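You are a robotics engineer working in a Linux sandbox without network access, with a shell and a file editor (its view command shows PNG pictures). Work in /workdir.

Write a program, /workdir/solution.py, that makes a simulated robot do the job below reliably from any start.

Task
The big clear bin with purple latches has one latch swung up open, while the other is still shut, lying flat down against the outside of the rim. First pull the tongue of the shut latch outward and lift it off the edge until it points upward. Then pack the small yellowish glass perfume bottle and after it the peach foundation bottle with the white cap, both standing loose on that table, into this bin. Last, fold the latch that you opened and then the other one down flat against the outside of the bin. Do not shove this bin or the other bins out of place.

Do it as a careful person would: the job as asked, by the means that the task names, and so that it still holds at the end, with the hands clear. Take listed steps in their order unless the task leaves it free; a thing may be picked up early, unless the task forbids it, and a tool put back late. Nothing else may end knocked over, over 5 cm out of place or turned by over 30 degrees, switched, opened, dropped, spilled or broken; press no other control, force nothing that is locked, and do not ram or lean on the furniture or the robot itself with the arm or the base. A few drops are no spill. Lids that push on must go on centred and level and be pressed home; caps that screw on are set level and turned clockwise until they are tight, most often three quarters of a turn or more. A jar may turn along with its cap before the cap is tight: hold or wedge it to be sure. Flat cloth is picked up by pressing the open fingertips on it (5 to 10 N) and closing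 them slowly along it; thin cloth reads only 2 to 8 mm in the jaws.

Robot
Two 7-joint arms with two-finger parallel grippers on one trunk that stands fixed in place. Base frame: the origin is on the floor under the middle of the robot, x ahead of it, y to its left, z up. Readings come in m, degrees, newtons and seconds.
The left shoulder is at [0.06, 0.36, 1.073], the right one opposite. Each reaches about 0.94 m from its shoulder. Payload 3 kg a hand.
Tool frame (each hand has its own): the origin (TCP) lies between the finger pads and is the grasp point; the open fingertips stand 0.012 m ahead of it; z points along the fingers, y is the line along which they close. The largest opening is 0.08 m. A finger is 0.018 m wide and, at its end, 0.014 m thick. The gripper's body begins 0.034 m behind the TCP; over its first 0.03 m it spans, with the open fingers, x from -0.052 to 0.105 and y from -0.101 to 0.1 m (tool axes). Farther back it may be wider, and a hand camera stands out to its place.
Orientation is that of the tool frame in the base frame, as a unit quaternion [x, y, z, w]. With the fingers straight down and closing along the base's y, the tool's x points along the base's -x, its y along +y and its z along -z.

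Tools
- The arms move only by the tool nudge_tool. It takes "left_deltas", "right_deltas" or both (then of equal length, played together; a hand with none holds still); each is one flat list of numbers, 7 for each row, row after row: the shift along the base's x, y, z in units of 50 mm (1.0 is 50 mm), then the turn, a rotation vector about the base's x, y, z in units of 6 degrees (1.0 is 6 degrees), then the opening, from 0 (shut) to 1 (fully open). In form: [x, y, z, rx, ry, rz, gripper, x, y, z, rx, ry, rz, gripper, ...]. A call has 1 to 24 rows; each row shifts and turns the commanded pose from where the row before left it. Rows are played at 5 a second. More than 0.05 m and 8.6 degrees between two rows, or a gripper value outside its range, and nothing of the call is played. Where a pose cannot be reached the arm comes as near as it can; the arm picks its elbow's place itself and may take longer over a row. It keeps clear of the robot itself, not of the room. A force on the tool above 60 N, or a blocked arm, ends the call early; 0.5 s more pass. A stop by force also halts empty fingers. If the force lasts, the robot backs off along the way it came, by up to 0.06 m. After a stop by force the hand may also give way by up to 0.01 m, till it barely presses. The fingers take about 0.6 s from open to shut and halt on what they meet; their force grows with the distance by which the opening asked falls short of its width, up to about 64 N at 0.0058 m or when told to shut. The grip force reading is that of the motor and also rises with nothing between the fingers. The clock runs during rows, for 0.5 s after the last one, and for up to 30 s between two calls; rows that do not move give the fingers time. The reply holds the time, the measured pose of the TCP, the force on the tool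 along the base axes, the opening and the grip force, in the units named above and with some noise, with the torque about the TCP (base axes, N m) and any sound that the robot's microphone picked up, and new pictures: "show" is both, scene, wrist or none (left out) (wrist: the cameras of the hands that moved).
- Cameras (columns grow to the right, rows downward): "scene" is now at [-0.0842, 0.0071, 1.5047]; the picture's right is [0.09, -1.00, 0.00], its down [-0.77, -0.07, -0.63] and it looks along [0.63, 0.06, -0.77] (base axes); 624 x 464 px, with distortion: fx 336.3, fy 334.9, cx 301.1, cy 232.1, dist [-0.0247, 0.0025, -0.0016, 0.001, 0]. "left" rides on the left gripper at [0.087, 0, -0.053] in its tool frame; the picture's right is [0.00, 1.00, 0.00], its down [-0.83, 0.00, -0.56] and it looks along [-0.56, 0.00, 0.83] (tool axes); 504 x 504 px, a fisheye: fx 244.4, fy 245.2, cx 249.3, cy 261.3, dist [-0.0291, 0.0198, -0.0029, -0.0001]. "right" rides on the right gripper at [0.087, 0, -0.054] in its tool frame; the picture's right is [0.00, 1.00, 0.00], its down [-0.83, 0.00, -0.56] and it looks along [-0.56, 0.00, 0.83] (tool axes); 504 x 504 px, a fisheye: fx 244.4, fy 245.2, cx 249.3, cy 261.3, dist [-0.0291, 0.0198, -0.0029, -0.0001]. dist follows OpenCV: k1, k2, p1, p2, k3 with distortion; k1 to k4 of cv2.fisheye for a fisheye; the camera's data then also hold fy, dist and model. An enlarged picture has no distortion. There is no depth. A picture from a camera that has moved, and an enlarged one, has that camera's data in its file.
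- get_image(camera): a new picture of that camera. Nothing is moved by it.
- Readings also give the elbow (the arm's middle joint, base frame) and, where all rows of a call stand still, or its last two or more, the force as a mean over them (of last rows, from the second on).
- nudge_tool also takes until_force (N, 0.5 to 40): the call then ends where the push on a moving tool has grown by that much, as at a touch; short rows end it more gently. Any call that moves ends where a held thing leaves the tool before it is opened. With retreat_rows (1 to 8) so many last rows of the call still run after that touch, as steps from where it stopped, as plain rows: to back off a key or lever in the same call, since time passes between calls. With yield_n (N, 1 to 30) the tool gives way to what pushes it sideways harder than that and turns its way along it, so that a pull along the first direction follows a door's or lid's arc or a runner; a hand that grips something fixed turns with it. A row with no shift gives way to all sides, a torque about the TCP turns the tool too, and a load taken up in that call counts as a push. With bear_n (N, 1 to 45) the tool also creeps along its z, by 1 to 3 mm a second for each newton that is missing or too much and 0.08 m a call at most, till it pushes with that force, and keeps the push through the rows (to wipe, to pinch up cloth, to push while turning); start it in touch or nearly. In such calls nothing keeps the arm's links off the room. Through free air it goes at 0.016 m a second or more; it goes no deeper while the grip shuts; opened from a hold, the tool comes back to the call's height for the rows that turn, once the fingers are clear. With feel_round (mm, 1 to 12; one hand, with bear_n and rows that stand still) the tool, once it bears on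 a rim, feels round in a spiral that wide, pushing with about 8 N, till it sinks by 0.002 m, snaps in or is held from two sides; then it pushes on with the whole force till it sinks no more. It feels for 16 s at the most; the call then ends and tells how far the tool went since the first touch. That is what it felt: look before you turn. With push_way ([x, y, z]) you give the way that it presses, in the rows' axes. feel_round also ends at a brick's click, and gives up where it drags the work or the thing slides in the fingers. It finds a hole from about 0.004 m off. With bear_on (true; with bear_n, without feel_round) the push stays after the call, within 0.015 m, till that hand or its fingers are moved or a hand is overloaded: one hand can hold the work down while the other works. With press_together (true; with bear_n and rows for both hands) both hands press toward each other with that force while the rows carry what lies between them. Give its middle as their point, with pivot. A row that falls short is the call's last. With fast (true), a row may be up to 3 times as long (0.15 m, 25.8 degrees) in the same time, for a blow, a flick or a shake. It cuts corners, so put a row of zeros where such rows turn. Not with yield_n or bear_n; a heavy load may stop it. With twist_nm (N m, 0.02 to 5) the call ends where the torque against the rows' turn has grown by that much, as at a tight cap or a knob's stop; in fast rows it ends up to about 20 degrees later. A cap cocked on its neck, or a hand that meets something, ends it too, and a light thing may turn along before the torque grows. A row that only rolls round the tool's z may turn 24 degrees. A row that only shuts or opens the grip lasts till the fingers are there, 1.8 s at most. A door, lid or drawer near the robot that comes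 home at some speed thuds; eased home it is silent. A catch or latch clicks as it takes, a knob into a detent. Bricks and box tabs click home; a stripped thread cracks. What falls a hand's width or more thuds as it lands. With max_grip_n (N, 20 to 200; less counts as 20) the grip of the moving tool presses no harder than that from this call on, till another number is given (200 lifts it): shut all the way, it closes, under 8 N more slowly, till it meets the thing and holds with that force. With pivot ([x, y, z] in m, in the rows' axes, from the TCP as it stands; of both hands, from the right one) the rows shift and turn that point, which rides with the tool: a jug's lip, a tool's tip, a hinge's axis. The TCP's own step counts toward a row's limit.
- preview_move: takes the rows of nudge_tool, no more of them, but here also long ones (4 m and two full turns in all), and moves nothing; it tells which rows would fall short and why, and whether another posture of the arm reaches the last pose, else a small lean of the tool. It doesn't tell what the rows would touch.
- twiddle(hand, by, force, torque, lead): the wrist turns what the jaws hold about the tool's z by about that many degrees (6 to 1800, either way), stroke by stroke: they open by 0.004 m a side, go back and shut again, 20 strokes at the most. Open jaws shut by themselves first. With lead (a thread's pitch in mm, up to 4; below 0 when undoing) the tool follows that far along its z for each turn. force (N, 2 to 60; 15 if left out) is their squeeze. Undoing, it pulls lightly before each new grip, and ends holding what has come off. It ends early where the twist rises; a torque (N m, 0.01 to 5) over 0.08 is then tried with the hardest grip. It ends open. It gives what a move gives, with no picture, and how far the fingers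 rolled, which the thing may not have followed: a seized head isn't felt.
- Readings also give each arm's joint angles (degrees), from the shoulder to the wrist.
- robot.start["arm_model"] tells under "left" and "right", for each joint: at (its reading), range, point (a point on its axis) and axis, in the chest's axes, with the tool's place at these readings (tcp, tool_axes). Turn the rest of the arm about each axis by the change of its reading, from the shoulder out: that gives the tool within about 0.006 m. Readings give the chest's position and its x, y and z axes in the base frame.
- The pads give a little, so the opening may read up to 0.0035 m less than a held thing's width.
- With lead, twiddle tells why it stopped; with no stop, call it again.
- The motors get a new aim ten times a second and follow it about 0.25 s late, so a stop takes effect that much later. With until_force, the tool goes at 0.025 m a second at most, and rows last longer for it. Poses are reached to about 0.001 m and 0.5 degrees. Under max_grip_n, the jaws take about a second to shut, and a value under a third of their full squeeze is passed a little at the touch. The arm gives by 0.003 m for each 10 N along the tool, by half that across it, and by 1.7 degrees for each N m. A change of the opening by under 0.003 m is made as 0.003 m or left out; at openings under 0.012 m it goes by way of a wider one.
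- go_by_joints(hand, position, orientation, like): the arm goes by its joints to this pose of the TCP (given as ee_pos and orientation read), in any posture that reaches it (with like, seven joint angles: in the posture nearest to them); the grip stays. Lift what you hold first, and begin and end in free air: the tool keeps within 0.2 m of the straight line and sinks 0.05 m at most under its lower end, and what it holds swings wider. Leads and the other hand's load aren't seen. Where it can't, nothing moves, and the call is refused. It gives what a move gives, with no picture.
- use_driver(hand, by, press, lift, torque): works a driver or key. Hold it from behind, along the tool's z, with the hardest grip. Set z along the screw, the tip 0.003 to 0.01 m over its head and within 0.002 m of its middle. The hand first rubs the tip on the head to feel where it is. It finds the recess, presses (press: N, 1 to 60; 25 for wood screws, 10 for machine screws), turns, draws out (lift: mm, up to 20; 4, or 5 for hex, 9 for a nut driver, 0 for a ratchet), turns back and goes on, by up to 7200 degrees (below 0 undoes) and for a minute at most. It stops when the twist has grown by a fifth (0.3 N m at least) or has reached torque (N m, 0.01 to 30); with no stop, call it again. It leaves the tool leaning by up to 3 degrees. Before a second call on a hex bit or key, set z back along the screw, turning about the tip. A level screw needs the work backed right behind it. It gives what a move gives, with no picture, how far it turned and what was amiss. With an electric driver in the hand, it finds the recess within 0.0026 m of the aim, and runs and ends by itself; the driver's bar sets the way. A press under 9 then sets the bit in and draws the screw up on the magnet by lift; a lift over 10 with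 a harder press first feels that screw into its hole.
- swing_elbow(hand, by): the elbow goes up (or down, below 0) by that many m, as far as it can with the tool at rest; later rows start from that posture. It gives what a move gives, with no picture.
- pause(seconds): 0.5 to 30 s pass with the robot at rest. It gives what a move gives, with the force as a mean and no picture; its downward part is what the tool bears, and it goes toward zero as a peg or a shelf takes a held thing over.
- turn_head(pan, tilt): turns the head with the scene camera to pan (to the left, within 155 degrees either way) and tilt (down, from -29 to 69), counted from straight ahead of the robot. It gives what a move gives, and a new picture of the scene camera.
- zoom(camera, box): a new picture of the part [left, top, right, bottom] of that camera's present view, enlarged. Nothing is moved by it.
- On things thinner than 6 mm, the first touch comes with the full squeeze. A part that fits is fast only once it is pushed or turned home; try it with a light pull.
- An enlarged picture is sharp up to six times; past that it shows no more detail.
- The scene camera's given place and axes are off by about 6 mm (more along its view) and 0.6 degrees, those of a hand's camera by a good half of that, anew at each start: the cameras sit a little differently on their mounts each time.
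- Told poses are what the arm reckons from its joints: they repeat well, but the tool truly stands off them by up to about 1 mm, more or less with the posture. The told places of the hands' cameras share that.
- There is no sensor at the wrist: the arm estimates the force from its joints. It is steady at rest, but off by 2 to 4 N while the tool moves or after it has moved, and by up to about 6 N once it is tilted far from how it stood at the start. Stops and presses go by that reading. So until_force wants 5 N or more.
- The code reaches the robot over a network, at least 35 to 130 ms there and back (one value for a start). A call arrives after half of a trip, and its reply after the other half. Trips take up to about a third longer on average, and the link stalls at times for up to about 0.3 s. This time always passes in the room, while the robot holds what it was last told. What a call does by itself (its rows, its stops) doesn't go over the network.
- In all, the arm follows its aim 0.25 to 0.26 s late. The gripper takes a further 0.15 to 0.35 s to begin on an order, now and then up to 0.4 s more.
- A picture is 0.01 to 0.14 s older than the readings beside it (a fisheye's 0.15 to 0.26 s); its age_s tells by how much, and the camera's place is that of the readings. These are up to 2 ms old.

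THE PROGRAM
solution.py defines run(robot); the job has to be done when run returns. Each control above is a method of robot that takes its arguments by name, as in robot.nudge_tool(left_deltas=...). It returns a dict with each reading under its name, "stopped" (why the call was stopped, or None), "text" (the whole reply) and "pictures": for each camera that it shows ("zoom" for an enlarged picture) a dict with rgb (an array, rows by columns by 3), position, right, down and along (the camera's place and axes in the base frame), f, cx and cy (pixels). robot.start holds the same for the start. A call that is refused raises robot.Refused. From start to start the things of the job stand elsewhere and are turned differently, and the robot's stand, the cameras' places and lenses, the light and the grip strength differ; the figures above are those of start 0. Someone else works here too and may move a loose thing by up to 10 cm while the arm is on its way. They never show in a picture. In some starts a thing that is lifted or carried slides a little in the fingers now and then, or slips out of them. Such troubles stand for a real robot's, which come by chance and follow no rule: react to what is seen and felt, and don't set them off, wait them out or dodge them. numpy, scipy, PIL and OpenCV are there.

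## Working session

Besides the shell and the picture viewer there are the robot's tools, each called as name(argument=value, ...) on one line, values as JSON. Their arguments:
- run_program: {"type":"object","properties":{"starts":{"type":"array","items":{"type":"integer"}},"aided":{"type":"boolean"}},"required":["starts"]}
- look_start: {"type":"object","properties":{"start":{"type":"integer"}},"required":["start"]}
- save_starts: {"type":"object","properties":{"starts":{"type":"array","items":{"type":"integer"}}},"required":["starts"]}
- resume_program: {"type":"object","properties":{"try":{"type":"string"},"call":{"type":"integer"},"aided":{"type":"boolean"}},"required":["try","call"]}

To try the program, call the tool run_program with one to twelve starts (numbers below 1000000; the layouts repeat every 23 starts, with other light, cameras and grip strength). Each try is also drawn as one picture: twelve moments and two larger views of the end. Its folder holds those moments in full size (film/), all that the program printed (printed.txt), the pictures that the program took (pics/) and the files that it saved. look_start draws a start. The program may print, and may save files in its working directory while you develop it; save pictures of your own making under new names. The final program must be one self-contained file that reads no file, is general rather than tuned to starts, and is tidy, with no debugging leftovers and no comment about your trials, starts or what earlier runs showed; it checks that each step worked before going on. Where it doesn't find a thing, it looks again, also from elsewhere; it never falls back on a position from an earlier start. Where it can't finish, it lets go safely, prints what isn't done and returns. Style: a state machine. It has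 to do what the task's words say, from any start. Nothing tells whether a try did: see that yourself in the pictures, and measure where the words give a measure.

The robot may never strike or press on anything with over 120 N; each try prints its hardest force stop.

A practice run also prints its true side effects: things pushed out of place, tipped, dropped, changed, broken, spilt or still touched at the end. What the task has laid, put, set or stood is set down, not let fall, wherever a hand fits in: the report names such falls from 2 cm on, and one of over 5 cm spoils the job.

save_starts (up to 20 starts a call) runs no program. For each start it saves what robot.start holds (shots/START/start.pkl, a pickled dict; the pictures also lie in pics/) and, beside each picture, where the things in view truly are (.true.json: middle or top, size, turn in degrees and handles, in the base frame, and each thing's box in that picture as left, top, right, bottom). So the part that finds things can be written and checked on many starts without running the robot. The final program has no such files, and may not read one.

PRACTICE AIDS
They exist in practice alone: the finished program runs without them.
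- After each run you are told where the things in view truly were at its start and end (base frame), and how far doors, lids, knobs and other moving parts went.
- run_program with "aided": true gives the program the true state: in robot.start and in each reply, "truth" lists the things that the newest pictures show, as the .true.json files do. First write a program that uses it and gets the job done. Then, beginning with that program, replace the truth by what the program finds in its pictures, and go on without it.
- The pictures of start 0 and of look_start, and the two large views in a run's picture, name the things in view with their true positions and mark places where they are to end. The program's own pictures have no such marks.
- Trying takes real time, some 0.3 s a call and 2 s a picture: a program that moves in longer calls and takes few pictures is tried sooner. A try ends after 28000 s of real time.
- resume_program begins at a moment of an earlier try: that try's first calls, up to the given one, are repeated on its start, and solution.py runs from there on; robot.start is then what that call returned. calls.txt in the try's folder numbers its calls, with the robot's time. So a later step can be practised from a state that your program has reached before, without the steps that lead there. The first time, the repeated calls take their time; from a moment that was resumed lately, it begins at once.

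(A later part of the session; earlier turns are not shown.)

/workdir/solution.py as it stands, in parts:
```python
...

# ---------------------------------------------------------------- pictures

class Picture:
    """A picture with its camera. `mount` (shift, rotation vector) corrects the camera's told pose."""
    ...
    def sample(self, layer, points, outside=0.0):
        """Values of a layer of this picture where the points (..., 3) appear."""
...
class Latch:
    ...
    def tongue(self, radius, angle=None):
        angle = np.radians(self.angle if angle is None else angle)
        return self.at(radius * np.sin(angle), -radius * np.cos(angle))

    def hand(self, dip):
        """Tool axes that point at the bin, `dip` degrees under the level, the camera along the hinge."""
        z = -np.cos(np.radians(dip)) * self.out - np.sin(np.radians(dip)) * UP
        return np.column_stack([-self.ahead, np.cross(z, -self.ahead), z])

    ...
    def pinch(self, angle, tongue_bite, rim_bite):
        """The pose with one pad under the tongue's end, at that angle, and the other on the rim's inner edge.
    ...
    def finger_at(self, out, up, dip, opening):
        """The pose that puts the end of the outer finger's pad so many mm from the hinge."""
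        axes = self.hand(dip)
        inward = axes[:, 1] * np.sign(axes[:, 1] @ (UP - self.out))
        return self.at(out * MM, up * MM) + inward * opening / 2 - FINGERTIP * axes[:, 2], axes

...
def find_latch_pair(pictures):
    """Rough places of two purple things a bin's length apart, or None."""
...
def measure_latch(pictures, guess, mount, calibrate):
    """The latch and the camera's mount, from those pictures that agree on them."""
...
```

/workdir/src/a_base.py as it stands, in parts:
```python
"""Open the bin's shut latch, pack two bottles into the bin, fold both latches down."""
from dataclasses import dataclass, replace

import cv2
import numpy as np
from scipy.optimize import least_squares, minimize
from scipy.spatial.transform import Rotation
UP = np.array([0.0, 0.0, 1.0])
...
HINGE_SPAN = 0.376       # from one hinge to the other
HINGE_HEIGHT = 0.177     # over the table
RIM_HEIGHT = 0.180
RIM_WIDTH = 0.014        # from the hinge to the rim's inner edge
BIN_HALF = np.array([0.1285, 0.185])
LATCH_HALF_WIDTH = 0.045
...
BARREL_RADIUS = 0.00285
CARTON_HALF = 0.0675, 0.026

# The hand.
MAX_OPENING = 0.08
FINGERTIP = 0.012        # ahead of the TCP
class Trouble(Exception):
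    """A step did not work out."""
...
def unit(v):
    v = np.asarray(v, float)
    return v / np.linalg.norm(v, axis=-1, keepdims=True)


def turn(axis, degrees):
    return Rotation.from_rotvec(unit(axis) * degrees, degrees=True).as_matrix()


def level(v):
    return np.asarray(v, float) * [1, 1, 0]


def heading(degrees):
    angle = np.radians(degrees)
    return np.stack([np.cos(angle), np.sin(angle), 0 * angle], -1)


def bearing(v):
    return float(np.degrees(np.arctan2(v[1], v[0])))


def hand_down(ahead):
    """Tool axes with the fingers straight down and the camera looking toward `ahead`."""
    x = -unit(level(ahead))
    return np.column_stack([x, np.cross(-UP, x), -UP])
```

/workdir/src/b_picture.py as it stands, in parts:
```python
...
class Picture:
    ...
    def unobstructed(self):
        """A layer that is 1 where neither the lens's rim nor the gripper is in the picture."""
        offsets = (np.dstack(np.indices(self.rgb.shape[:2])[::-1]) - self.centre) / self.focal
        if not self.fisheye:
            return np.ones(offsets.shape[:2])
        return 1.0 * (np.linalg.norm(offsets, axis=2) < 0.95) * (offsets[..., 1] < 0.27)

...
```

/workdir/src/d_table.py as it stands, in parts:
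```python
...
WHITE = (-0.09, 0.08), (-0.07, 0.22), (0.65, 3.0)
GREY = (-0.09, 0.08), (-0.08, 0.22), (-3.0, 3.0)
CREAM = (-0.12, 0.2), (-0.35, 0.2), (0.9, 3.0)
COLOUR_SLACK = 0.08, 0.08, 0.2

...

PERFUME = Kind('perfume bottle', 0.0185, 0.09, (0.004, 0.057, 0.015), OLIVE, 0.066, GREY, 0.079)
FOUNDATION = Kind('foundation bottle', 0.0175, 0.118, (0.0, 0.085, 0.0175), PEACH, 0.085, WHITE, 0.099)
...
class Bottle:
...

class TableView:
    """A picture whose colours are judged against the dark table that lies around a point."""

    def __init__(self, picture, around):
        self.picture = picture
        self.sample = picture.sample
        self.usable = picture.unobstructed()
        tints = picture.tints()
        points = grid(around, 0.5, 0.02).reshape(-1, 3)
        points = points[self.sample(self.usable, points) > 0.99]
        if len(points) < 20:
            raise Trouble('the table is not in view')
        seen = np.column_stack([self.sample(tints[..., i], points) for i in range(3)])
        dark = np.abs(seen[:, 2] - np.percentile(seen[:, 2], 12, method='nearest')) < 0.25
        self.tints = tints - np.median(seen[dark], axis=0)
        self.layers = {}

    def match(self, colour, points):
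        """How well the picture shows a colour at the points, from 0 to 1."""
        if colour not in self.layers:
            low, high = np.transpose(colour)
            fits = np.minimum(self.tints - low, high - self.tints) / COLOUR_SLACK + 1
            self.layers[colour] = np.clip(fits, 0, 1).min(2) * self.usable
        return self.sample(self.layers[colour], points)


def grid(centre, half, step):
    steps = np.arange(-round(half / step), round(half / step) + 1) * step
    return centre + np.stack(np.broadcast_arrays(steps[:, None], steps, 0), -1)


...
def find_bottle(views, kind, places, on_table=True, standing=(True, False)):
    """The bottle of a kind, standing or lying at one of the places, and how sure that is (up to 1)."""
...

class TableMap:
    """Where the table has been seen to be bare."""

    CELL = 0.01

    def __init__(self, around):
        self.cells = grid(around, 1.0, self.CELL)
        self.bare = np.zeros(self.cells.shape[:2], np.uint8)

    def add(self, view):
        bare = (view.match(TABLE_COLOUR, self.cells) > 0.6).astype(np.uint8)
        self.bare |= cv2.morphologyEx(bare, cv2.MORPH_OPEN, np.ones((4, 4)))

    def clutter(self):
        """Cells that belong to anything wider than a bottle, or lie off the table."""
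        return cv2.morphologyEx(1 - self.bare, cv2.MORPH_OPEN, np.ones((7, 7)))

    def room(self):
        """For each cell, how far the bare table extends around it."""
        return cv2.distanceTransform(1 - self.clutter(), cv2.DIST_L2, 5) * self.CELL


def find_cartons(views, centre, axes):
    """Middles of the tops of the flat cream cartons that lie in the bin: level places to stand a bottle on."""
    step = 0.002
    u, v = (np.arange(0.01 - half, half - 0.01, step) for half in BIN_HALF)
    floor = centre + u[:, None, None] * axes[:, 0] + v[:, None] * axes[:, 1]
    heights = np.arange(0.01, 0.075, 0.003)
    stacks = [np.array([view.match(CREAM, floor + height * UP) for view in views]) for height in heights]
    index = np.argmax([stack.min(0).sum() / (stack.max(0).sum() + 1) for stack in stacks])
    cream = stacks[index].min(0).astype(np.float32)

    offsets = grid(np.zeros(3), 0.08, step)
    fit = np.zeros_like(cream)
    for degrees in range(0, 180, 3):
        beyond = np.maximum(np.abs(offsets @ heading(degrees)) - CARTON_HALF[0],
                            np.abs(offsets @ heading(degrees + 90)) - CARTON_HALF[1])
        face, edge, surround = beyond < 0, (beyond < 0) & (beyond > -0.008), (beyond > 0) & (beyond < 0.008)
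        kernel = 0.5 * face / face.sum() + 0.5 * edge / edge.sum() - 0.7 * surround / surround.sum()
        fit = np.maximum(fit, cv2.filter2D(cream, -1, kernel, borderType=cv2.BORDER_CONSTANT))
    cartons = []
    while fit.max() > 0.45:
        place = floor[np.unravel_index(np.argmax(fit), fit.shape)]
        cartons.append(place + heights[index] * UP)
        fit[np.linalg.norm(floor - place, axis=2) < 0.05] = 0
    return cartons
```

```bash
cd /workdir && python3 - <<'EOF'
p='src/d_table.py'; s=open(p).read()
old=s[s.index("class TableView:"):s.index("    def match(self")]
new='''class TableView:
    """A picture whose colours are judged against the dark table's; `points` lie mostly on bare table."""

    def __init__(self, picture, points):
        self.picture = picture
        self.sample = picture.sample
        self.usable = picture.unobstructed()
        tints = picture.tints()
        points = points[self.sample(self.usable, points) > 0.99]
        seen = np.column_stack([self.sample(tints[..., i], points) for i in range(3)])
        if len(seen) < 30:
            seen = tints[self.usable > 0]
        dark = np.sort(seen[:, 2])[len(seen) // 5]
        self.tints = tints - np.median(seen[np.abs(seen[:, 2] - dark) < 0.25], axis=0)
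        self.layers = {}

'''
s=s.replace(old,new)
s=s.replace("GREY = (-0.09, 0.08), (-0.08, 0.22), (-3.0, 3.0)\nCREAM = (-0.12, 0.2), (-0.35, 0.2), (0.9, 3.0)\n","SILVER = (-0.09, 0.08), (-0.08, 0.22), (0.4, 3.0)\n").replace("0.066, GREY","0.066, SILVER")
old=s[s.index("class TableMap:"):s.index("    def add(self")]
new='''class TableMap:
    """Where the table has been seen to be bare."""

    CELL = 0.01

    def __init__(self, around):
        self.around = around
        self.cells = grid(around, 1.0, self.CELL)
        self.bare = np.zeros(self.cells.shape[:2], np.uint8)

    def view(self, picture):
        known = self.cells[self.room() > 0.03]
        return TableView(picture, known if len(known) > 100 else grid(self.around, 0.25, self.CELL).reshape(-1, 3))

'''
s=s.replace(old,new)
old=s[s.index("def find_cartons"):s.index("    offsets = grid(np.zeros(3), 0.08")]
new='''def find_cartons(pictures, centre, axes):
    """Middles of the tops of the flat pale cartons that lie in the bin: level places to stand a bottle on."""
    step = 0.002
    u, v = (np.arange(0.01 - half, half - 0.01, step) for half in BIN_HALF)
    floor = centre + u[:, None, None] * axes[:, 0] + v[:, None] * axes[:, 1]

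    def paleness(picture, height):
        green = picture.sample(picture.rgb[..., 1], floor + height * UP)
        usual, bright = np.percentile(green, [50, 93])
        return np.clip(2.5 * (green - usual) / (bright - usual + 1) - 0.75, 0, 1)

    heights = np.arange(0.01, 0.075, 0.003)
    stacks = [np.array([paleness(picture, height) for picture in pictures]) for height in heights]
    index = np.argmax([stack.min(0).sum() / (stack.max(0).sum() + 1) for stack in stacks])
    pale = stacks[index].min(0).astype(np.float32)

'''
s=s.replace(old,new).replace("np.zeros_like(cream)","np.zeros_like(pale)").replace("filter2D(cream","filter2D(pale")
open(p,'w').write(s)
EOF
cat > src/e_bin.py <<'EOF'


# ---------------------------------------------------------------- room for the hand

class Bin:
    """The big bin, placed by its latches: first the one that was shut, then the other."""

    def __init__(self, latches):
        self.latches = list(latches)

    @property
    def centre(self):
        """The middle of its floor, on the table."""
        return (self.latches[0].hinge + self.latches[1].hinge) / 2 - HINGE_HEIGHT * UP

    @property
    def axes(self):
        along = unit(level(self.latches[1].hinge - self.latches[0].hinge))
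        return np.column_stack([np.cross(along, UP), along, UP])

    def latch(self, index):
        """A latch, lined up with the bin's length."""
        return replace(self.latches[index], out=self.axes[:, 1] * (1 if index else -1))

    def covers(self, points, margin=0.0):
        return (np.abs((points - self.centre) @ self.axes[:, :2]) < BIN_HALF + margin).all(-1)

    def obstacles(self):
        """Points on the walls, outside and inside, and on the latches."""
        square = np.linspace(-1, 1, 40)
        outline = np.array([(s, t)[::order] for s in square for t in (-1, 1) for order in (1, -1)])
        rings = [np.column_stack([outline * (BIN_HALF - inset), np.full(len(outline), RIM_HEIGHT - depth)])
                 for depth in np.arange(0, 0.17, 0.02) for inset in (0, RIM_WIDTH + 0.06 * depth)]
        tongues = [latch.tongue(radius) + along * latch.ahead for latch in self.latches
                   for radius in (0, TONGUE_LENGTH) for along in np.linspace(-1, 1, 10) * LATCH_HALF_WIDTH]
        return np.vstack([self.centre + np.vstack(rings) @ self.axes.T, tongues])


def bottle_obstacles(bottle):
    frame = np.linalg.svd(bottle.axis[None])[2]
    ring = bottle.kind.radius * heading(np.arange(0, 360, 45))[:, :2] @ frame[1:]
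    return np.vstack([bottle.base + height * bottle.axis + ring for height in np.linspace(0, bottle.kind.height, 8)])


def hand_boxes(opening):
    """The hand as boxes in the tool's axes: from and to along x, y and z."""
    gap = opening / 2
    boxes = [(-0.025, 0.025, -0.102, 0.102, -0.11, -0.034),     # body
             (-0.052, 0.105, -0.035, 0.035, -0.085, -0.046),    # camera and its counterweight
             (-0.05, 0.05, -0.095, 0.095, -0.15, -0.107),       # flange
             (-0.11, 0.11, -0.11, 0.11, -0.28, -0.148)]         # wrist
    for sign in (-1, 1):
        boxes += [(-0.01, 0.01, *sorted([sign * gap, sign * (gap + 0.015)]), -0.01, FINGERTIP),
                  (-0.012, 0.012, *sorted([sign * gap, sign * (gap + 0.03)]), -0.034, -0.01)]
    return np.reshape(boxes, (-1, 3, 2))


def clearance(pose, points, opening=MAX_OPENING):
    """How far the hand at a pose is from the nearest of the points; below 0 if one is inside it."""
    place, axes = pose
    local = (points[np.linalg.norm(points - place, axis=1) < 0.3] - place) @ axes
    boxes = hand_boxes(opening)
    beyond = np.abs(local[:, None] - boxes.mean(2)) - np.ptp(boxes, axis=2) / 2
    distances = np.linalg.norm(np.maximum(beyond, 0), axis=2) + np.minimum(beyond.max(2), 0)
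    return distances.min(initial=0.1)


class Surroundings:
    """What a hand has to keep clear of: the bin and bottles as measured, and other bins as guessed."""

    def __init__(self, big_bin, table, bottles):
        self.known = np.vstack([big_bin.obstacles(), *map(bottle_obstacles, bottles)])
        clutter = table.clutter()
        edge = (clutter > 0) & (cv2.distanceTransform(clutter, cv2.DIST_L2, 3) < 8)
        cells = table.cells[edge & ~big_bin.covers(table.cells, 0.03)]
        self.guessed = np.vstack([cells + height * UP for height in np.linspace(0.03, CLUTTER_HEIGHT, 5)])

    def rate(self, pose, opening=MAX_OPENING):
        """How roomy a pose is, in m; None if the hand would touch something."""
        known, guessed = clearance(pose, self.known, opening), clearance(pose, self.guessed, opening)
        if known < 0.005 or guessed < -0.012:
            return None
        return min(known, 0.02) + min(guessed, 0.015)
EOF
python3 - <<'EOF'
p='/workdir/src/a_base.py'; s=open(p).read()
s=s.replace("CARTON_HALF = 0.0675, 0.026\n","CARTON_HALF = 0.0675, 0.026\nCLUTTER_HEIGHT = 0.12    # of the other bins with what is in them\n")
s=s.replace('''def hand_down(ahead):
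    """Tool axes with the fingers straight down and the camera looking toward `ahead`."""
    x = -unit(level(ahead))
    return np.column_stack([x, np.cross(-UP, x), -UP])''','''def hand_down(ahead, lean=0.0):
    """Tool axes with the fingers down and the camera looking toward `ahead`; `lean` points them that way."""
    x = -unit(level(ahead))
    y = np.cross(-UP, x)
    return turn(y, -lean) @ np.column_stack([x, y, -UP])


def raised(pose, height):
    """The pose, moved up to a height if it is under it."""
    place, axes = pose
    return place + max(height - place[2], 0) * UP, axes''')
s=s.replace("from dataclasses import dataclass, replace\n","from collections import Counter\nfrom dataclasses import dataclass, replace\nfrom enum import Enum, auto\n").replace("least_squares, minimize","least_squares")
open(p,'w').write(s)
EOF
cat > src/g_arm.py <<'EOF'


# ---------------------------------------------------------------- moving an arm

class Arm:
    """One arm. A pose is a pair: the TCP's place and the tool's axes as the columns of a matrix."""

    ROWS_PER_CALL = 24
    REACH_MARGIN = 0.018

    def __init__(self, robot, side):
        self.robot, self.side = robot, side
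        self.mount = None
        self.read(robot.start)
        self.aim = self.pose
        self.opening = min(self.width, MAX_OPENING)
        self.camera = (robot.start['pictures'][side]['position'] - self.pose[0]) @ self.pose[1]

        model = robot.start['arm_model'][side]
        joints, finger_axis = np.array(model['point']), np.array(model['tool_axes'][2])
        self.shoulder = robot.start['chest position'] + joints[0] @ np.array(robot.start['chest axes'])
        self.length = np.linalg.norm(joints[3] - joints[0]) + np.linalg.norm(joints[5] - joints[3])
        wrist_to_tcp = np.array(model['tcp']) - joints[5]
        self.wrist_back = wrist_to_tcp @ finger_axis
        self.wrist_aside = np.linalg.norm(np.cross(wrist_to_tcp, finger_axis))
        self.rest = self.shoulder + [0.24, 0.26 * np.sign(self.shoulder[1]), 0.15], hand_down([1, 0, 0])

    def read(self, reply):
        self.reply = reply
        self.pose = (np.array(reply[f'{self.side}_ee_pos'], float),
                     Rotation.from_quat(reply[f'{self.side}_orientation']).as_matrix())
        self.width = reply[f'{self.side}_width']

    def toward(self, point, swing=0.0):
        """The level direction from the shoulder to a point, turned by some degrees."""
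        return heading(bearing(point - self.shoulder) + swing)

    def spare_reach(self, pose):
        """How far the arm is from being stretched at a pose."""
        place, axes = pose
        flange = (place - self.wrist_back * axes[:, 2] - self.shoulder) @ axes
        return self.length - np.hypot(flange[2], np.hypot(*flange[:2]) - self.wrist_aside)

    def reaches(self, *poses):
        return all(self.spare_reach(pose) >= self.REACH_MARGIN for pose in poses)

    def leaned(self, pose, about):
        """The pose, swung about a point toward the shoulder as far as it takes to reach it."""
        place, axes = pose
        for degrees in range(0, 45, 5):
            swing = turn(np.cross(axes[:, 2], about - self.shoulder), degrees)
            pose = about + swing @ (place - about), swing @ axes
            if self.spare_reach(pose) > 0.025:
                break
        return pose

    def drawn_in(self, pose):
        """The pose, shifted toward the shoulder as far as it takes to reach it."""
        place, axes = pose
        for _ in range(4):
            place = place - max(self.REACH_MARGIN + 0.001 - self.spare_reach((place, axes)), 0) * self.toward(place)
        return place, axes

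    def view_of(self, target, distance, slope, swing):
        """A pose whose camera sees a target along a line `slope` degrees off the vertical."""
        ahead = self.toward(target, swing)
        axes = hand_down(ahead, max(slope - 28, 0))
        eye = target + distance * (np.cos(np.radians(slope)) * UP - np.sin(np.radians(slope)) * ahead)
        return self.drawn_in((eye - axes @ self.camera, axes))

    def route(self, pose, height):
        """Poses that lead up to a height, across, and down to a pose, without winding up the wrist."""
        first, last = (self.drawn_in(raised(end, height)) for end in (self.aim, pose))
        if first[1][:, 0] @ last[1][:, 0] > -0.3:
            return [first, last, pose]
        midway = (first[0] + last[0]) / 2
        return [first, self.drawn_in((midway, hand_down(self.toward(midway)))), last, pose]

    def rows(self, poses, step, swing):
        rows, (place, axes) = [], self.aim
        for next_place, next_axes in poses:
            shift = next_place - place
            spin = Rotation.from_matrix(next_axes @ axes.T).as_rotvec(degrees=True)
            count = int(np.ceil(max(np.linalg.norm(shift) / step, np.linalg.norm(spin) / swing, 1e-6)))
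            rows += [[*shift / count / 0.05, *spin / count / 6, self.opening / MAX_OPENING]] * count
            place, axes = next_place, next_axes
        return rows

    def deltas(self, rows):
        return {f'{self.side}_deltas': [float(value) for row in rows for value in row]}

    def can_follow(self, poses):
        if not self.reaches(*poses):
            return False
        try:
            reply = self.robot.preview_move(**self.deltas(self.rows(poses, 0.25, 60)))
        except self.robot.Refused:
            return False
        return 'fall short' not in reply['text']

    def follow(self, poses, step=0.04, swing=8.0, settle=0, **options):
        """Go through the poses. False if the move was stopped or fell short."""
        rows = self.rows(poses, step, swing) + [[0] * 6 + [self.opening / MAX_OPENING]] * settle
        for first in range(0, len(rows), self.ROWS_PER_CALL):
            self.read(self.robot.nudge_tool(**self.deltas(rows[first:first + self.ROWS_PER_CALL]), **options))
            if self.reply['stopped'] or 'out of reach' in self.reply['text']:
                self.aim = self.pose
                return False
        self.aim = poses[-1]
        return True

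    def go(self, *poses, **options):
        """Go through poses where nothing should stop the hand."""
        if not self.follow(poses, **options):
            raise Trouble(f'the {self.side} hand did not get through: {self.reply["stopped"] or "out of reach"}')

    def shifted(self, by):
        return self.aim[0] + by, self.aim[1]

    def jaws(self, opening, **options):
        self.opening = float(np.clip(opening, 0, MAX_OPENING))
        self.follow([self.aim], settle=2, **options)

    def look(self):
        data = self.robot.get_image(camera=self.side)['pictures'][self.side]
        return Picture(data) if self.mount is None else Picture(data, self.mount)
EOF
cat > src/h_job.py <<'EOF'


# ---------------------------------------------------------------- the job

class State(Enum):
    FIND_BIN = auto()
    SURVEY_TABLE = auto()
    OPEN_LATCH = auto()
    FIND_CARTONS = auto()
    PICK = auto()
    SET_ASIDE = auto()
    STOW = auto()
    CHECK_PACKED = auto()
    FOLD_LATCH = auto()
    DONE = auto()
    GIVEN_UP = auto()


AFTER_TROUBLE = {
    State.FIND_BIN: State.FIND_BIN,
    State.SURVEY_TABLE: State.SURVEY_TABLE,
    State.OPEN_LATCH: State.FIND_BIN,
    State.FIND_CARTONS: State.FIND_BIN,
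    State.PICK: State.SURVEY_TABLE,
    State.SET_ASIDE: State.SURVEY_TABLE,
    State.STOW: State.FIND_BIN,
    State.CHECK_PACKED: State.SURVEY_TABLE,
    State.FOLD_LATCH: State.FIND_BIN,
}
MOST_TROUBLES = {State.PICK: 8, State.SET_ASIDE: 5, State.STOW: 5}   # else 3
MOST_STATES = 120

# Views of a latch: dip and swing.
CALIBRATION_VIEWS = (90, 40), (85, 10), (60, -10), (55, 30), (30, 20), (30, -25)
QUICK_VIEWS = (90, 40), (75, 20), (65, -5)

# Where the end of the outer finger's pad goes: mm outward and upward from the hinge.
SWEEP_UP = (14, -20), (14, -12), (16, -6), (16, 2), (13, 9), (8, 13), (1, 15)
SWEEP_DOWN = (-24, 10), (-2, 10), (6, 6), (12, 2), (14, -5), (12.5, -10), (11, -15), (11, -26)
FOLD_OPENING = 0.034

# Heights over the table.
TRAVEL_HEIGHT = 0.30     # of the empty hand
HOVER_HEIGHT = 0.24      # of the empty hand, fingers down
CARRY_HEIGHT = 0.225     # of a bottle's lowest point on its way into the bin

SURE = 0.36              # least score at which a bottle counts as seen
RELEASE_OPENING = 0.062


@dataclass
class Hold:
    """A bottle in a hand: where it was taken from, and the hand's pose there."""
    arm: Arm
    bottle: Bottle
    pose: tuple
    height: float        # of the TCP over what the bottle rests on


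class Job:
    def __init__(self, robot):
        self.robot = robot
        self.arms = [Arm(robot, side) for side in ('left', 'right')]
        self.bin = None
        self.table = None
        self.cartons = []
        self.loose = {}
        self.packed = {}
        self.hold = None
        self.spot = None
        self.in_the_way = None
        self.opened = False
        self.folded = 0
        self.troubles = Counter()

    # ------------------------------------------------------------ the state machine

    def run(self):
        state = State.FIND_BIN
        for _ in range(MOST_STATES):
            if state in (State.DONE, State.GIVEN_UP):
                break
            try:
                state = getattr(self, state.name.lower())()
            except (Trouble, self.robot.Refused) as trouble:
                print(f'{state.name}: {trouble}')
                self.troubles[state] += 1
                self.make_safe()
                state = AFTER_TROUBLE[state] if self.troubles[state] < MOST_TROUBLES.get(state, 3) else State.GIVEN_UP
        self.withdraw()
        print('Done.' if state is State.DONE else 'Not done: ' + '; '.join(self.left_to_do()) + '.')

    def left_to_do(self):
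        return (([] if self.opened else ['open the shut latch'])
                + [f'pack the {kind.name}' for kind in self.to_pack()]
                + ['fold the latch that was shut', 'fold the other latch'][self.folded:])

    def to_pack(self):
        return [kind for kind in (PERFUME, FOUNDATION) if kind not in self.packed]

    def next_step(self):
        if self.to_pack():
            return State.FIND_CARTONS if self.opened and not self.cartons else State.SURVEY_TABLE
        return State.FOLD_LATCH if self.folded < 2 else State.DONE

    def make_safe(self):
        """Put a bottle that is still held back where it came from."""
        hold, self.hold = self.hold, None
        if hold is None:
            return
        try:
            if self.has_bottle(hold):
                height = hold.arm.aim[0][2] + 0.01
                if self.bin.covers(hold.arm.aim[0], 0.02):
                    height = self.over_table(CARRY_HEIGHT + hold.height)
                hold.arm.go(*hold.arm.route(raised(hold.pose, hold.pose[0][2] + 0.03), height), step=0.025)
                self.set_down(hold, hold.pose)
        except (Trouble, self.robot.Refused) as trouble:
            print(f'putting the bottle back: {trouble}')
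        hold.arm.jaws(RELEASE_OPENING)

    def withdraw(self):
        self.make_safe()
        for arm in self.arms:
            try:
                self.park(arm)
            except (Trouble, self.robot.Refused) as trouble:
                print(f'withdrawing: {trouble}')

    # ------------------------------------------------------------ getting about and looking

    def over_table(self, height):
        return self.bin.centre[2] + height

    def travel_height(self):
        return self.over_table(TRAVEL_HEIGHT) if self.bin else min(arm.rest[0][2] for arm in self.arms) - 0.15

    def park(self, arm):
        if np.linalg.norm(arm.aim[0] - arm.rest[0]) > 0.05:
            arm.go(*arm.route(arm.rest, self.travel_height()))

    def use(self, arm):
        """Get the other arm out of this one's way."""
        for other in self.arms:
            if other is not arm:
                self.park(other)
        return arm

    def best_arm(self, pose):
        return self.use(max(self.arms, key=lambda arm: arm.spare_reach(pose)))

    def pictures_from(self, arm, poses):
        """Pictures from those of the poses that the arm gets to."""
        pictures = []
        for pose in poses:
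            way = [pose] if pictures else arm.route(pose, self.travel_height())
            if arm.can_follow(way):
                arm.go(way[0], step=0.03)
                arm.opening = MAX_OPENING
                arm.go(*way, settle=2)
                pictures.append(arm.look())
        return pictures

    def look_at(self, arm, target, distance, slope, swings):
        pictures = self.pictures_from(arm, [arm.view_of(target, distance, slope, swing) for swing in swings])
        if len(pictures) < 2:
            raise Trouble(f'the {arm.side} hand gets no view of {np.round(target, 2)}')
        return [self.table.view(picture) for picture in pictures]

    def measure(self, arm, latch):
        """Look at a latch closely. A hand's first look also calibrates its camera."""
        calibrate = arm.mount is None
        views = CALIBRATION_VIEWS if calibrate else QUICK_VIEWS
        pictures = self.pictures_from(arm, [arm.leaned(latch.view(*view), latch.hinge) for view in views])
        latch, arm.mount = measure_latch(pictures, latch, np.zeros(6) if calibrate else arm.mount, calibrate)
        return latch

    def remeasure(self, arm, index):
        self.bin.latches[index] = self.measure(arm, self.bin.latch(index))
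        return self.bin.latch(index)

    def surroundings(self, but=None):
        bottles = [bottle for kind, bottle in {**self.loose, **self.packed}.items() if kind is not but]
        return Surroundings(self.bin, self.table, bottles)

    # ------------------------------------------------------------ finding things

    def spot_latches(self):
        """Rough places of the two latches, from the pictures at the start or else from new ones."""
        first_time = self.bin is None and not self.troubles[State.FIND_BIN]
        pair = first_time and find_latch_pair([Picture(data) for data in self.robot.start['pictures'].values()])
        if pair:
            return pair
        for arm in self.arms:
            self.park(arm)
        pictures = [arm.look() for arm in self.arms]
        for pan in (0, -30, 30, -60, 60):
            pictures.append(Picture(self.robot.turn_head(pan=pan, tilt=45)['pictures']['scene']))
            pair = pan > 0 and find_latch_pair(pictures)
            if pair:
                return pair
        raise Trouble('no bin with two purple latches is in view')

    def find_bin(self):
        pair = sorted(self.spot_latches(), key=lambda point: -point[1])
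        latches = []
        for point, opposite in (pair, pair[::-1]):
            guess = Latch(point, unit(level(point - opposite)), 0.0)
            latches.append(self.measure(self.best_arm(guess.view(45, 0)), guess))
        apart = latches[1].hinge - latches[0].hinge
        if abs(np.linalg.norm(apart) - HINGE_SPAN) > 0.012 or abs(apart[2]) > 0.008:
            raise Trouble('the purple things are not the latches of the big bin')
        if self.bin is None:
            latches.sort(key=lambda latch: latch.angle)
        else:
            latches.sort(key=lambda latch: -latch.out @ self.bin.latches[0].out)
        self.bin = Bin(latches)
        self.table = TableMap(self.bin.centre - 0.42 * self.bin.axes[:, 1])
        self.cartons = []
        return self.next_step()

    def survey_table(self):
        """Find the loose bottles and the bare table: beside the shut latch first, then all round the bin."""
        self.loose = {}
        latch = self.bin.latch(0)
        places = grid(self.table.around, 0.9, 0.005).reshape(-1, 3)
        places = places[~self.bin.covers(places, -0.01)]
        for out, ahead in ((0.27, 0), (0.1, -0.15), (0.5, -0.15), (0.75, 0), (-0.19, -0.3), (-0.55, 0)):
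            target = latch.at(out, -HINGE_HEIGHT) + ahead * latch.ahead
            try:
                arm = self.best_arm((target + 0.2 * latch.out, hand_down(latch.ahead)))
                views = self.look_at(arm, target, 0.55, 36, (-30, 0, 30))
            except Trouble:
                continue
            for view in views:
                self.table.add(view)
            for kind in self.to_pack():
                bottle, sure = find_bottle(views, kind, places)
                if sure > SURE and kind not in self.loose:
                    self.loose[kind] = bottle
            if len(self.loose) == len(self.to_pack()):
                return State.PICK if self.opened else State.OPEN_LATCH
        missing = next(kind for kind in self.to_pack() if kind not in self.loose)
        if self.opened and self.is_in_bin(missing, self.bin.centre):
            return self.next_step()
        raise Trouble(f'the {missing.name} is nowhere in view')

    def find_cartons(self):
        latch = self.bin.latch(0)
        over = self.bin.centre + (RIM_HEIGHT + 0.1) * UP
        arm = self.best_arm((over, hand_down(latch.ahead)))
        for shifts in ((-0.06, 0.06), (-0.1, 0, 0.1)):
            poses = [arm.drawn_in((over + shift * latch.out, hand_down(latch.ahead))) for shift in shifts]
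            pictures = self.pictures_from(arm, poses)
            self.cartons = find_cartons(pictures, self.bin.centre, self.bin.axes) if len(pictures) > 1 else []
            if self.cartons:
                return State.SURVEY_TABLE
        raise Trouble('no level place for the bottles is seen in the bin')

    def is_in_bin(self, kind, near):
        """Look into the bin for a bottle, and note it as packed if it is there."""
        arm = self.best_arm((near, hand_down(self.bin.axes[:, 0])))
        views = self.look_at(arm, level(near) + self.over_table(0.08) * UP, 0.3, 32, (-35, 0, 35))
        places = grid(self.bin.centre, 0.23, 0.005).reshape(-1, 3)
        places = places[self.bin.covers(places, -0.02)]
        for height in (near[2] - self.bin.centre[2], 0.005, 0.03, 0.055, 0.08):
            bottle, sure = find_bottle(views, kind, places + height * UP, on_table=False)
            if sure > SURE:
                self.packed[kind] = bottle
                return True
        return False

    # ------------------------------------------------------------ the latches

    def open_latch(self):
        arm = self.best_arm(self.bin.latch(0).view(45, 0))
        latch = self.remeasure(arm, 0)
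        for attempt in range(3):
            if latch.angle > 165:
                break
            at = self.place_on_latch(arm, latch)
            if at is None:
                self.in_the_way = min(self.loose, key=lambda kind: np.linalg.norm(self.loose[kind].middle - latch.hinge))
                return State.PICK
            self.swing_up(arm, at, grip=45 if attempt == 0 else 64)
            latch = self.remeasure(arm, 0)
        if latch.angle <= 165:
            raise Trouble(f'the latch only opened to {latch.angle:.0f} degrees')
        self.opened = True
        return self.next_step()

    def place_on_latch(self, arm, latch):
        """The latch with its middle moved to where the hand has most room to work it; None if there is none."""
        bottles = np.vstack([bottle_obstacles(bottle) for bottle in self.loose.values()])
        options = []
        for along in np.linspace(-0.03, 0.03, 7):
            at = replace(latch, hinge=latch.hinge + along * latch.ahead)
            poses = [at.pinch(0, 0.0075, 0.003), at.pinch(0, -0.0125, -0.017), at.pinch(75, 0.009, 0.007)]
            room = min(clearance(pose, bottles, 0.044) for pose in poses)
            if arm.reaches(*poses):
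                options.append((min(room, 0.02) - 0.05 * abs(along), room, at))
        if not options:
            raise Trouble('the shut latch is out of reach')
        _, room, at = max(options, key=lambda option: option[0])
        return at if room > 0.008 else None

    def swing_up(self, arm, latch, grip):
        """Pinch the tongue against the rim and roll it out of its catch, then sweep it up with one finger.

        The pinch keeps the catch's force within the hand, so that the bin is not dragged along.
        """
        angle = max(latch.angle, 0)
        bites = [bite for bite in ((32, 0.0075, 0.003, grip), (75, 0.009, 0.007, 25)) if bite[0] > angle + 12]
        first = latch.pinch(angle, *bites[0][1:3]) if bites else latch.finger_at(30, -24, 30, MAX_OPENING)
        outside = first[0] - 0.02 * first[1][:, 2] + 0.003 * latch.out, first[1]
        arm.opening = 0.046 if bites else MAX_OPENING
        arm.go(*arm.route(raised(outside, latch.hinge[2] + 0.06), latch.hinge[2] + 0.08))
        arm.go(outside, step=0.015)
        try:
            for end, tongue_bite, rim_bite, force in bites:
                arm.go(latch.pinch(angle, tongue_bite, rim_bite), step=0.005, settle=2)
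                arm.jaws(0, max_grip_n=force)
                for part in np.split(np.linspace(angle, end, 13)[1:], 3):
                    if arm.width < 0.024:
                        return
                    arm.go(*(latch.pinch(a, tongue_bite, rim_bite) for a in part), step=0.003, swing=3)
                arm.jaws(0.048)
                angle = end - 2
            arm.jaws(MAX_OPENING)
            arm.go(latch.finger_at(30, -24, 30, MAX_OPENING), step=0.01)
            arm.go(*(latch.finger_at(*point, 30, MAX_OPENING) for point in SWEEP_UP), step=0.004, settle=1)
        finally:
            arm.jaws(max(arm.opening, 0.05))
            arm.go(arm.shifted(0.03 * latch.out + 0.008 * UP), step=0.01)

    def fold_latch(self):
        index = self.folded
        latch = self.bin.latch(index)
        arm = self.best_arm((latch.hinge, latch.hand(90)))
        latch = self.remeasure(arm, index)
        for attempt in range(3):
            if latch.angle < 5:
                break
            self.fold_down(arm, latch, grip=45 if attempt == 0 else 64)
            latch = self.remeasure(arm, index)
        if latch.angle >= 5:
            raise Trouble(f'the latch still stands off by {latch.angle:.0f} degrees')
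        self.folded += 1
        return self.next_step()

    def fold_down(self, arm, latch, grip):
        """Push the tongue out and down with one finger, then squeeze it home against the wall."""
        for along in (0, 0.015, 0.03):
            at = replace(latch, hinge=latch.hinge - along * latch.ahead)
            above = at.finger_at(SWEEP_DOWN[0][0], 45, 90, FOLD_OPENING)
            path = [at.finger_at(*point, 90, FOLD_OPENING) for point in SWEEP_DOWN]
            if arm.reaches(above, *path, raised(path[-1], above[0][2])):
                break
        arm.opening = FOLD_OPENING
        arm.go(*arm.route(above, above[0][2]))
        arm.go(path[0], step=0.012)
        arm.go(*path[1:], step=0.004, settle=1)
        for opening in (0.027, 0.021, 0):
            arm.jaws(opening, max_grip_n=grip)
        arm.jaws(FOLD_OPENING)
        arm.go(raised(arm.aim, above[0][2]), step=0.02)

    # ------------------------------------------------------------ planning the bottles' moves

    def grasps(self, arm, bottle, surroundings):
        """Ways for a hand to take a bottle, the best first."""
        if bottle.standing:
            place = bottle.base + bottle.kind.grip_height * UP
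            ways = [arm.toward(place, swing) for swing in range(-105, 106, 15)]
        else:
            place = bottle.middle + 0.002 * UP
            ways = [way for way in (bottle.axis, -bottle.axis) if way @ arm.toward(place) > -0.5]
        options = []
        for way in ways:
            for lean in (0, 12, 24):
                pose = place, hand_down(way, lean)
                if arm.reaches(pose, raised(pose, self.over_table(HOVER_HEIGHT))):
                    room = surroundings.rate(pose, MAX_OPENING if bottle.standing else RELEASE_OPENING)
                    if room is not None:
                        options.append((room - 0.0004 * lean + 0.003 * way @ arm.toward(place), pose))
        options.sort(key=lambda option: -option[0])
        return [Hold(arm, bottle, pose, place[2] - self.over_table(0)) for _, pose in options]

    def set_downs(self, hold, spots, lift, surroundings):
        """Poses that rest a held bottle on one of the spots and are in reach from `lift` over the table."""
        arm, options = hold.arm, []
        for spot in spots:
            for swing in range(-105, 106, 15):
                way = arm.toward(spot, swing)
                pose = spot + hold.height * UP, turn(UP, bearing(way) - bearing(-hold.pose[1][:, 0])) @ hold.pose[1]
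                if arm.reaches(pose, raised(pose, self.over_table(lift))):
                    room = surroundings.rate(pose, RELEASE_OPENING)
                    if room is not None:
                        options.append((room + 0.003 * way @ arm.toward(spot), pose))
        return [pose for _, pose in sorted(options, key=lambda option: -option[0])]

    def stowings(self, hold, surroundings):
        """Poses that rest a held bottle in the bin. The far carton is filled first: it is harder to get at."""
        lift = CARRY_HEIGHT + hold.height
        if not hold.arm.reaches(raised(hold.pose, self.over_table(lift))):
            return []
        others = np.vstack([np.full(3, np.inf), *map(bottle_obstacles, self.packed.values())])
        for carton in sorted(self.cartons, key=lambda spot: -spot @ self.bin.latch(0).ahead):
            for shifts in ([(0, 0)], [(u, v) for u in (-0.02, 0, 0.02) for v in (-0.04, -0.02, 0, 0.02, 0.04)]):
                if len(shifts) > 1 and hold.bottle.standing:
                    continue
                spots = [carton + self.bin.axes[:, :2] @ shift for shift in shifts]
                spots = [spot for spot in spots if np.linalg.norm((others - spot)[:, :2], axis=1).min() > 0.03]
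                poses = self.set_downs(hold, spots, lift, surroundings)
                if poses:
                    return poses
        return []

    def direct_grasps(self, arm, bottle, surroundings):
        """Grasps from which the same hand can go on to stow the bottle."""
        verdicts, holds = {}, []
        for hold in self.grasps(arm, bottle, surroundings):
            lean = round(hold.pose[1][2, 2], 2)
            if arm.reaches(raised(hold.pose, self.over_table(CARRY_HEIGHT + hold.height))):
                if lean not in verdicts:
                    verdicts[lean] = bool(self.stowings(hold, surroundings))
                if verdicts[lean]:
                    holds.append(hold)
        return holds

    def plan_grasp(self, bottle, arms):
        """Grasps for one of the arms, and the state that follows them."""
        surroundings = self.surroundings(but=bottle.kind)
        arms = sorted(arms, key=lambda arm: np.linalg.norm(bottle.middle - arm.shoulder))
        for arm in arms if self.opened else []:
            holds = self.direct_grasps(arm, bottle, surroundings)
            if holds:
                return holds, State.STOW
        for arm in arms:
            holds = self.grasps(arm, bottle, surroundings)
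            if holds:
                return holds, State.SET_ASIDE
        raise Trouble(f'no hand has room to take the {bottle.kind.name}')

    def free_spots(self, kind):
        """Places on the bare table with room all round, the best for the arm that packs the bin first."""
        room = self.table.room()
        free = (room > 0.055) & ~self.bin.covers(self.table.cells, 0.06)
        for other in self.loose.values():
            if other.kind is not kind:
                free &= np.linalg.norm(level(self.table.cells - other.middle), axis=2) > 0.08
        if not self.opened:
            latch = self.bin.latch(0)
            free &= np.linalg.norm(level(self.table.cells - latch.at(0.08, 0)), axis=2) > 0.11
        free[1::2] = free[:, 1::2] = False
        packer = min(self.arms, key=lambda arm: np.linalg.norm(self.bin.centre - arm.shoulder))
        spots = self.table.cells[free]
        spare = [packer.spare_reach((spot + TRAVEL_HEIGHT * UP, hand_down(packer.toward(spot)))) for spot in spots]
        return packer, spots[np.argsort(-np.minimum(spare, 0.05) - np.minimum(room[free], 0.1))]

    # ------------------------------------------------------------ moving the bottles

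    def pick(self):
        kind = self.to_pack()[0] if self.opened else self.in_the_way
        bottle = self.loose[kind]
        arm = self.use(self.plan_grasp(bottle, self.arms)[0][0].arm)

        views = self.look_at(arm, level(bottle.middle) + self.over_table(0.04) * UP, 0.31, 38, (-35, 0, 35))
        for view in views:
            self.table.add(view)
        places = grid(level(bottle.middle) + self.over_table(0) * UP, 0.15, 0.005).reshape(-1, 3)
        bottle, sure = find_bottle(views, kind, places)
        if sure < SURE:
            raise Trouble(f'the {kind.name} is not where it was seen')
        self.loose[kind] = bottle

        holds, then = self.plan_grasp(bottle, [arm])
        for hold in holds[:8]:
            hover = raised(hold.pose, self.over_table(HOVER_HEIGHT))
            way = arm.route(hover, hover[0][2])
            if arm.can_follow([*way, hold.pose]):
                break
        else:
            raise Trouble(f'the {kind.name} is out of reach')
        arm.opening = MAX_OPENING if bottle.standing else RELEASE_OPENING
        arm.go(*way)
        arm.go(raised(hold.pose, hold.pose[0][2] + 0.055), step=0.025, settle=2)
        self.confirm_place(arm, bottle)
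        arm.go(hold.pose, step=0.012, settle=2, until_force=10)
        self.confirm_place(arm, bottle)

        arm.jaws(0, max_grip_n=35)
        self.hold = hold
        if not self.has_bottle(hold):
            raise Trouble(f'the jaws did not close on the {kind.name}')
        self.carry([arm.shifted(0.02 * UP)], step=0.008)
        return then

    def confirm_place(self, arm, bottle):
        view = self.table.view(arm.look())
        near = grid(level(bottle.middle) + self.over_table(0) * UP, 0.03, 0.003).reshape(-1, 3)
        seen, sure = find_bottle([view], bottle.kind, near, standing=[bottle.standing])
        if sure < 0.25 or np.linalg.norm(seen.middle - bottle.middle) > 0.012:
            raise Trouble(f'the {bottle.kind.name} has moved')

    @staticmethod
    def has_bottle(hold):
        return abs(hold.arm.width - 2 * hold.bottle.kind.radius) < 0.012

    def carry(self, poses, step=0.025):
        arrived = self.hold.arm.follow(poses, step=step, swing=6, settle=1)
        if not self.has_bottle(self.hold):
            raise Trouble(f'the {self.hold.bottle.kind.name} slipped out of the fingers')
        if not arrived:
            raise Trouble(f'the carry was stopped: {self.hold.arm.reply["stopped"] or "out of reach"}')

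    def set_down(self, hold, pose):
        """Lower a held bottle till it rests, let go of it, and lift the hand off it."""
        arm, last = hold.arm, np.inf
        for _ in range(5):
            touched = not arm.follow([(pose[0] - 0.02 * UP, pose[1])], step=0.003, until_force=5)
            if not self.has_bottle(hold):
                raise Trouble(f'the {hold.bottle.kind.name} slipped out of the fingers')
            if not touched:
                raise Trouble('there is nothing under the bottle')
            if last - arm.pose[0][2] < 0.002:
                break
            last = arm.pose[0][2]
        arm.jaws(arm.width + 0.008)
        arm.jaws(RELEASE_OPENING)
        self.hold = None
        arm.go(arm.shifted(0.04 * UP), step=0.015)

    def set_aside(self):
        """Put the bottle on the table where the other hand can take it, or where it is clear of the latch."""
        hold = self.hold
        arm, bottle = hold.arm, hold.bottle
        surroundings = self.surroundings(but=bottle.kind)
        packer, spots = self.free_spots(bottle.kind)
        for spot in spots[:40]:
            for pose in self.set_downs(hold, [spot], HOVER_HEIGHT, surroundings)[:1]:
                spin = pose[1] @ hold.pose[1].T
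                there = Bottle(bottle.kind, pose[0] + spin @ (bottle.base - hold.pose[0]), spin @ bottle.axis)
                if self.opened and not self.direct_grasps(packer, there, surroundings):
                    continue
                way = self.lowest_way(hold, pose, surroundings)
                if arm.can_follow([*way, pose]):
                    self.carry(way)
                    self.set_down(hold, pose)
                    return State.SURVEY_TABLE
        raise Trouble(f'there is no free place for the {bottle.kind.name}')

    def lowest_way(self, hold, pose, surroundings):
        """Poses that carry a held bottle to just over a pose on the table, no higher than need be."""
        above = raised(pose, pose[0][2] + 0.03)
        line = np.linspace(hold.pose[0], pose[0], 30)
        obstacles = np.vstack([surroundings.known, surroundings.guessed])
        apart = np.linalg.norm((obstacles[:, None] - line[2:])[..., :2], axis=2).min(1)
        under_bottle = obstacles[apart < (0.035 if hold.bottle.standing else 0.075), 2]
        under_hand = obstacles[apart < 0.125, 2]
        height = max(above[0][2], under_bottle.max(initial=0) + hold.height + 0.025, under_hand.max(initial=0) - 0.015)
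        return hold.arm.route(above, height)

    def stow(self):
        hold = self.hold
        arm = hold.arm
        for pose in self.stowings(hold, self.surroundings(but=hold.bottle.kind))[:8]:
            way = arm.route(raised(pose, pose[0][2] + 0.035), self.over_table(CARRY_HEIGHT + hold.height))
            if arm.can_follow([*way, pose]):
                self.carry(way)
                self.set_down(hold, pose)
                self.spot = pose[0] - hold.height * UP
                del self.loose[hold.bottle.kind]
                return State.CHECK_PACKED
        raise Trouble(f'there is no way into the bin for the {hold.bottle.kind.name}')

    def check_packed(self):
        kind = self.to_pack()[0]
        if not self.is_in_bin(kind, self.spot):
            raise Trouble(f'the {kind.name} is not seen in the bin')
        return self.next_step()


def run(robot):
    Job(robot).run()
EOF
cat > dbg.py <<'EOF'


# ---- development tracing
import pickle, time as _time
np.set_printoptions(precision=3, suppress=True, linewidth=200)
_LOG = []
def _trace():
    def wrap(name):
        f = getattr(Job, name)
        def g(self, *a, **k):
            print('==', name, 't=%.0f' % max(m.reply['t'] for m in self.arms))
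            return f(self, *a, **k)
        setattr(Job, name, g)
    for s in State:
        if hasattr(Job, s.name.lower()): wrap(s.name.lower())
    fb = find_bottle
    def find_bottle_(views, kind, places, on_table=True, standing=(True, False)):
        b, sure = fb(views, kind, places, on_table, standing)
        print('   find', kind.name[:4], len(views), None if b is None else (b.standing, b.middle), '%.2f' % sure)
        _LOG.append(('find', kind.name, [v.picture.data for v in views], places[[0, -1]], on_table, None if b is None else (b.base, b.axis), sure, views[0].known))
        return b, sure
    globals()['find_bottle'] = find_bottle_
    pi = Picture.__init__
    def pinit(self, data, mount=np.zeros(6)):
        pi(self, data, mount); self.data = ({k: v for k, v in data.items() if k != 'rgb'}, mount, cv2.imencode('.png', data['rgb'])[1])
    Picture.__init__ = pinit
    ti = TableView.__init__
    def tinit(self, picture, points):
        ti(self, picture, points); self.known = points[::3].astype(np.float32)
    TableView.__init__ = tinit
    ml = measure_latch
    def ml_(pictures, guess, mount, calibrate):
        L, m = ml(pictures, guess, mount, calibrate); print('   latch', len(pictures), L.hinge, '%.1f' % L.angle); return L, m
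    globals()['measure_latch'] = ml_
    fc = find_cartons
    def fc_(*a):
        r = fc(*a); print('   cartons', r); return r
    globals()['find_cartons'] = fc_
    fo = Arm.follow
    def fo_(self, poses, **k):
        r = fo(self, poses, **k)
        if not r or 'max_grip_n' in k or 'until_force' in k or 'ound' in self.reply['text']:
            t = self.reply['text']
            print('   ', self.side, r, self.pose[0], 'to', poses[-1][0], 'lean %.0f' % np.degrees(np.arccos(np.clip(-self.pose[1][2, 2], -1, 1))), 'w %.1f' % (self.width * 1000), np.array(self.reply[self.side + '_force']), str(self.reply['stopped'])[:90], t[t.find('ound') - 1:][:50].split('\n')[0] if 'ound' in t else '')
        return r
    Arm.follow = fo_
    cf = Arm.can_follow
    def cf_(self, poses):
        r = cf(self, poses)
        if not r: print('    cannot', self.side, poses[-1][0], [round(self.spare_reach(p), 3) for p in poses])
        return r
    Arm.can_follow = cf_
_trace()
def run(robot):
    try: Job(robot).run()
    finally: pickle.dump(_LOG, open('log.pkl', 'wb'))
EOF
cat src/*.py dbg.py > solution.py; python3 -c "import solution"
```

```text
(no output)
```

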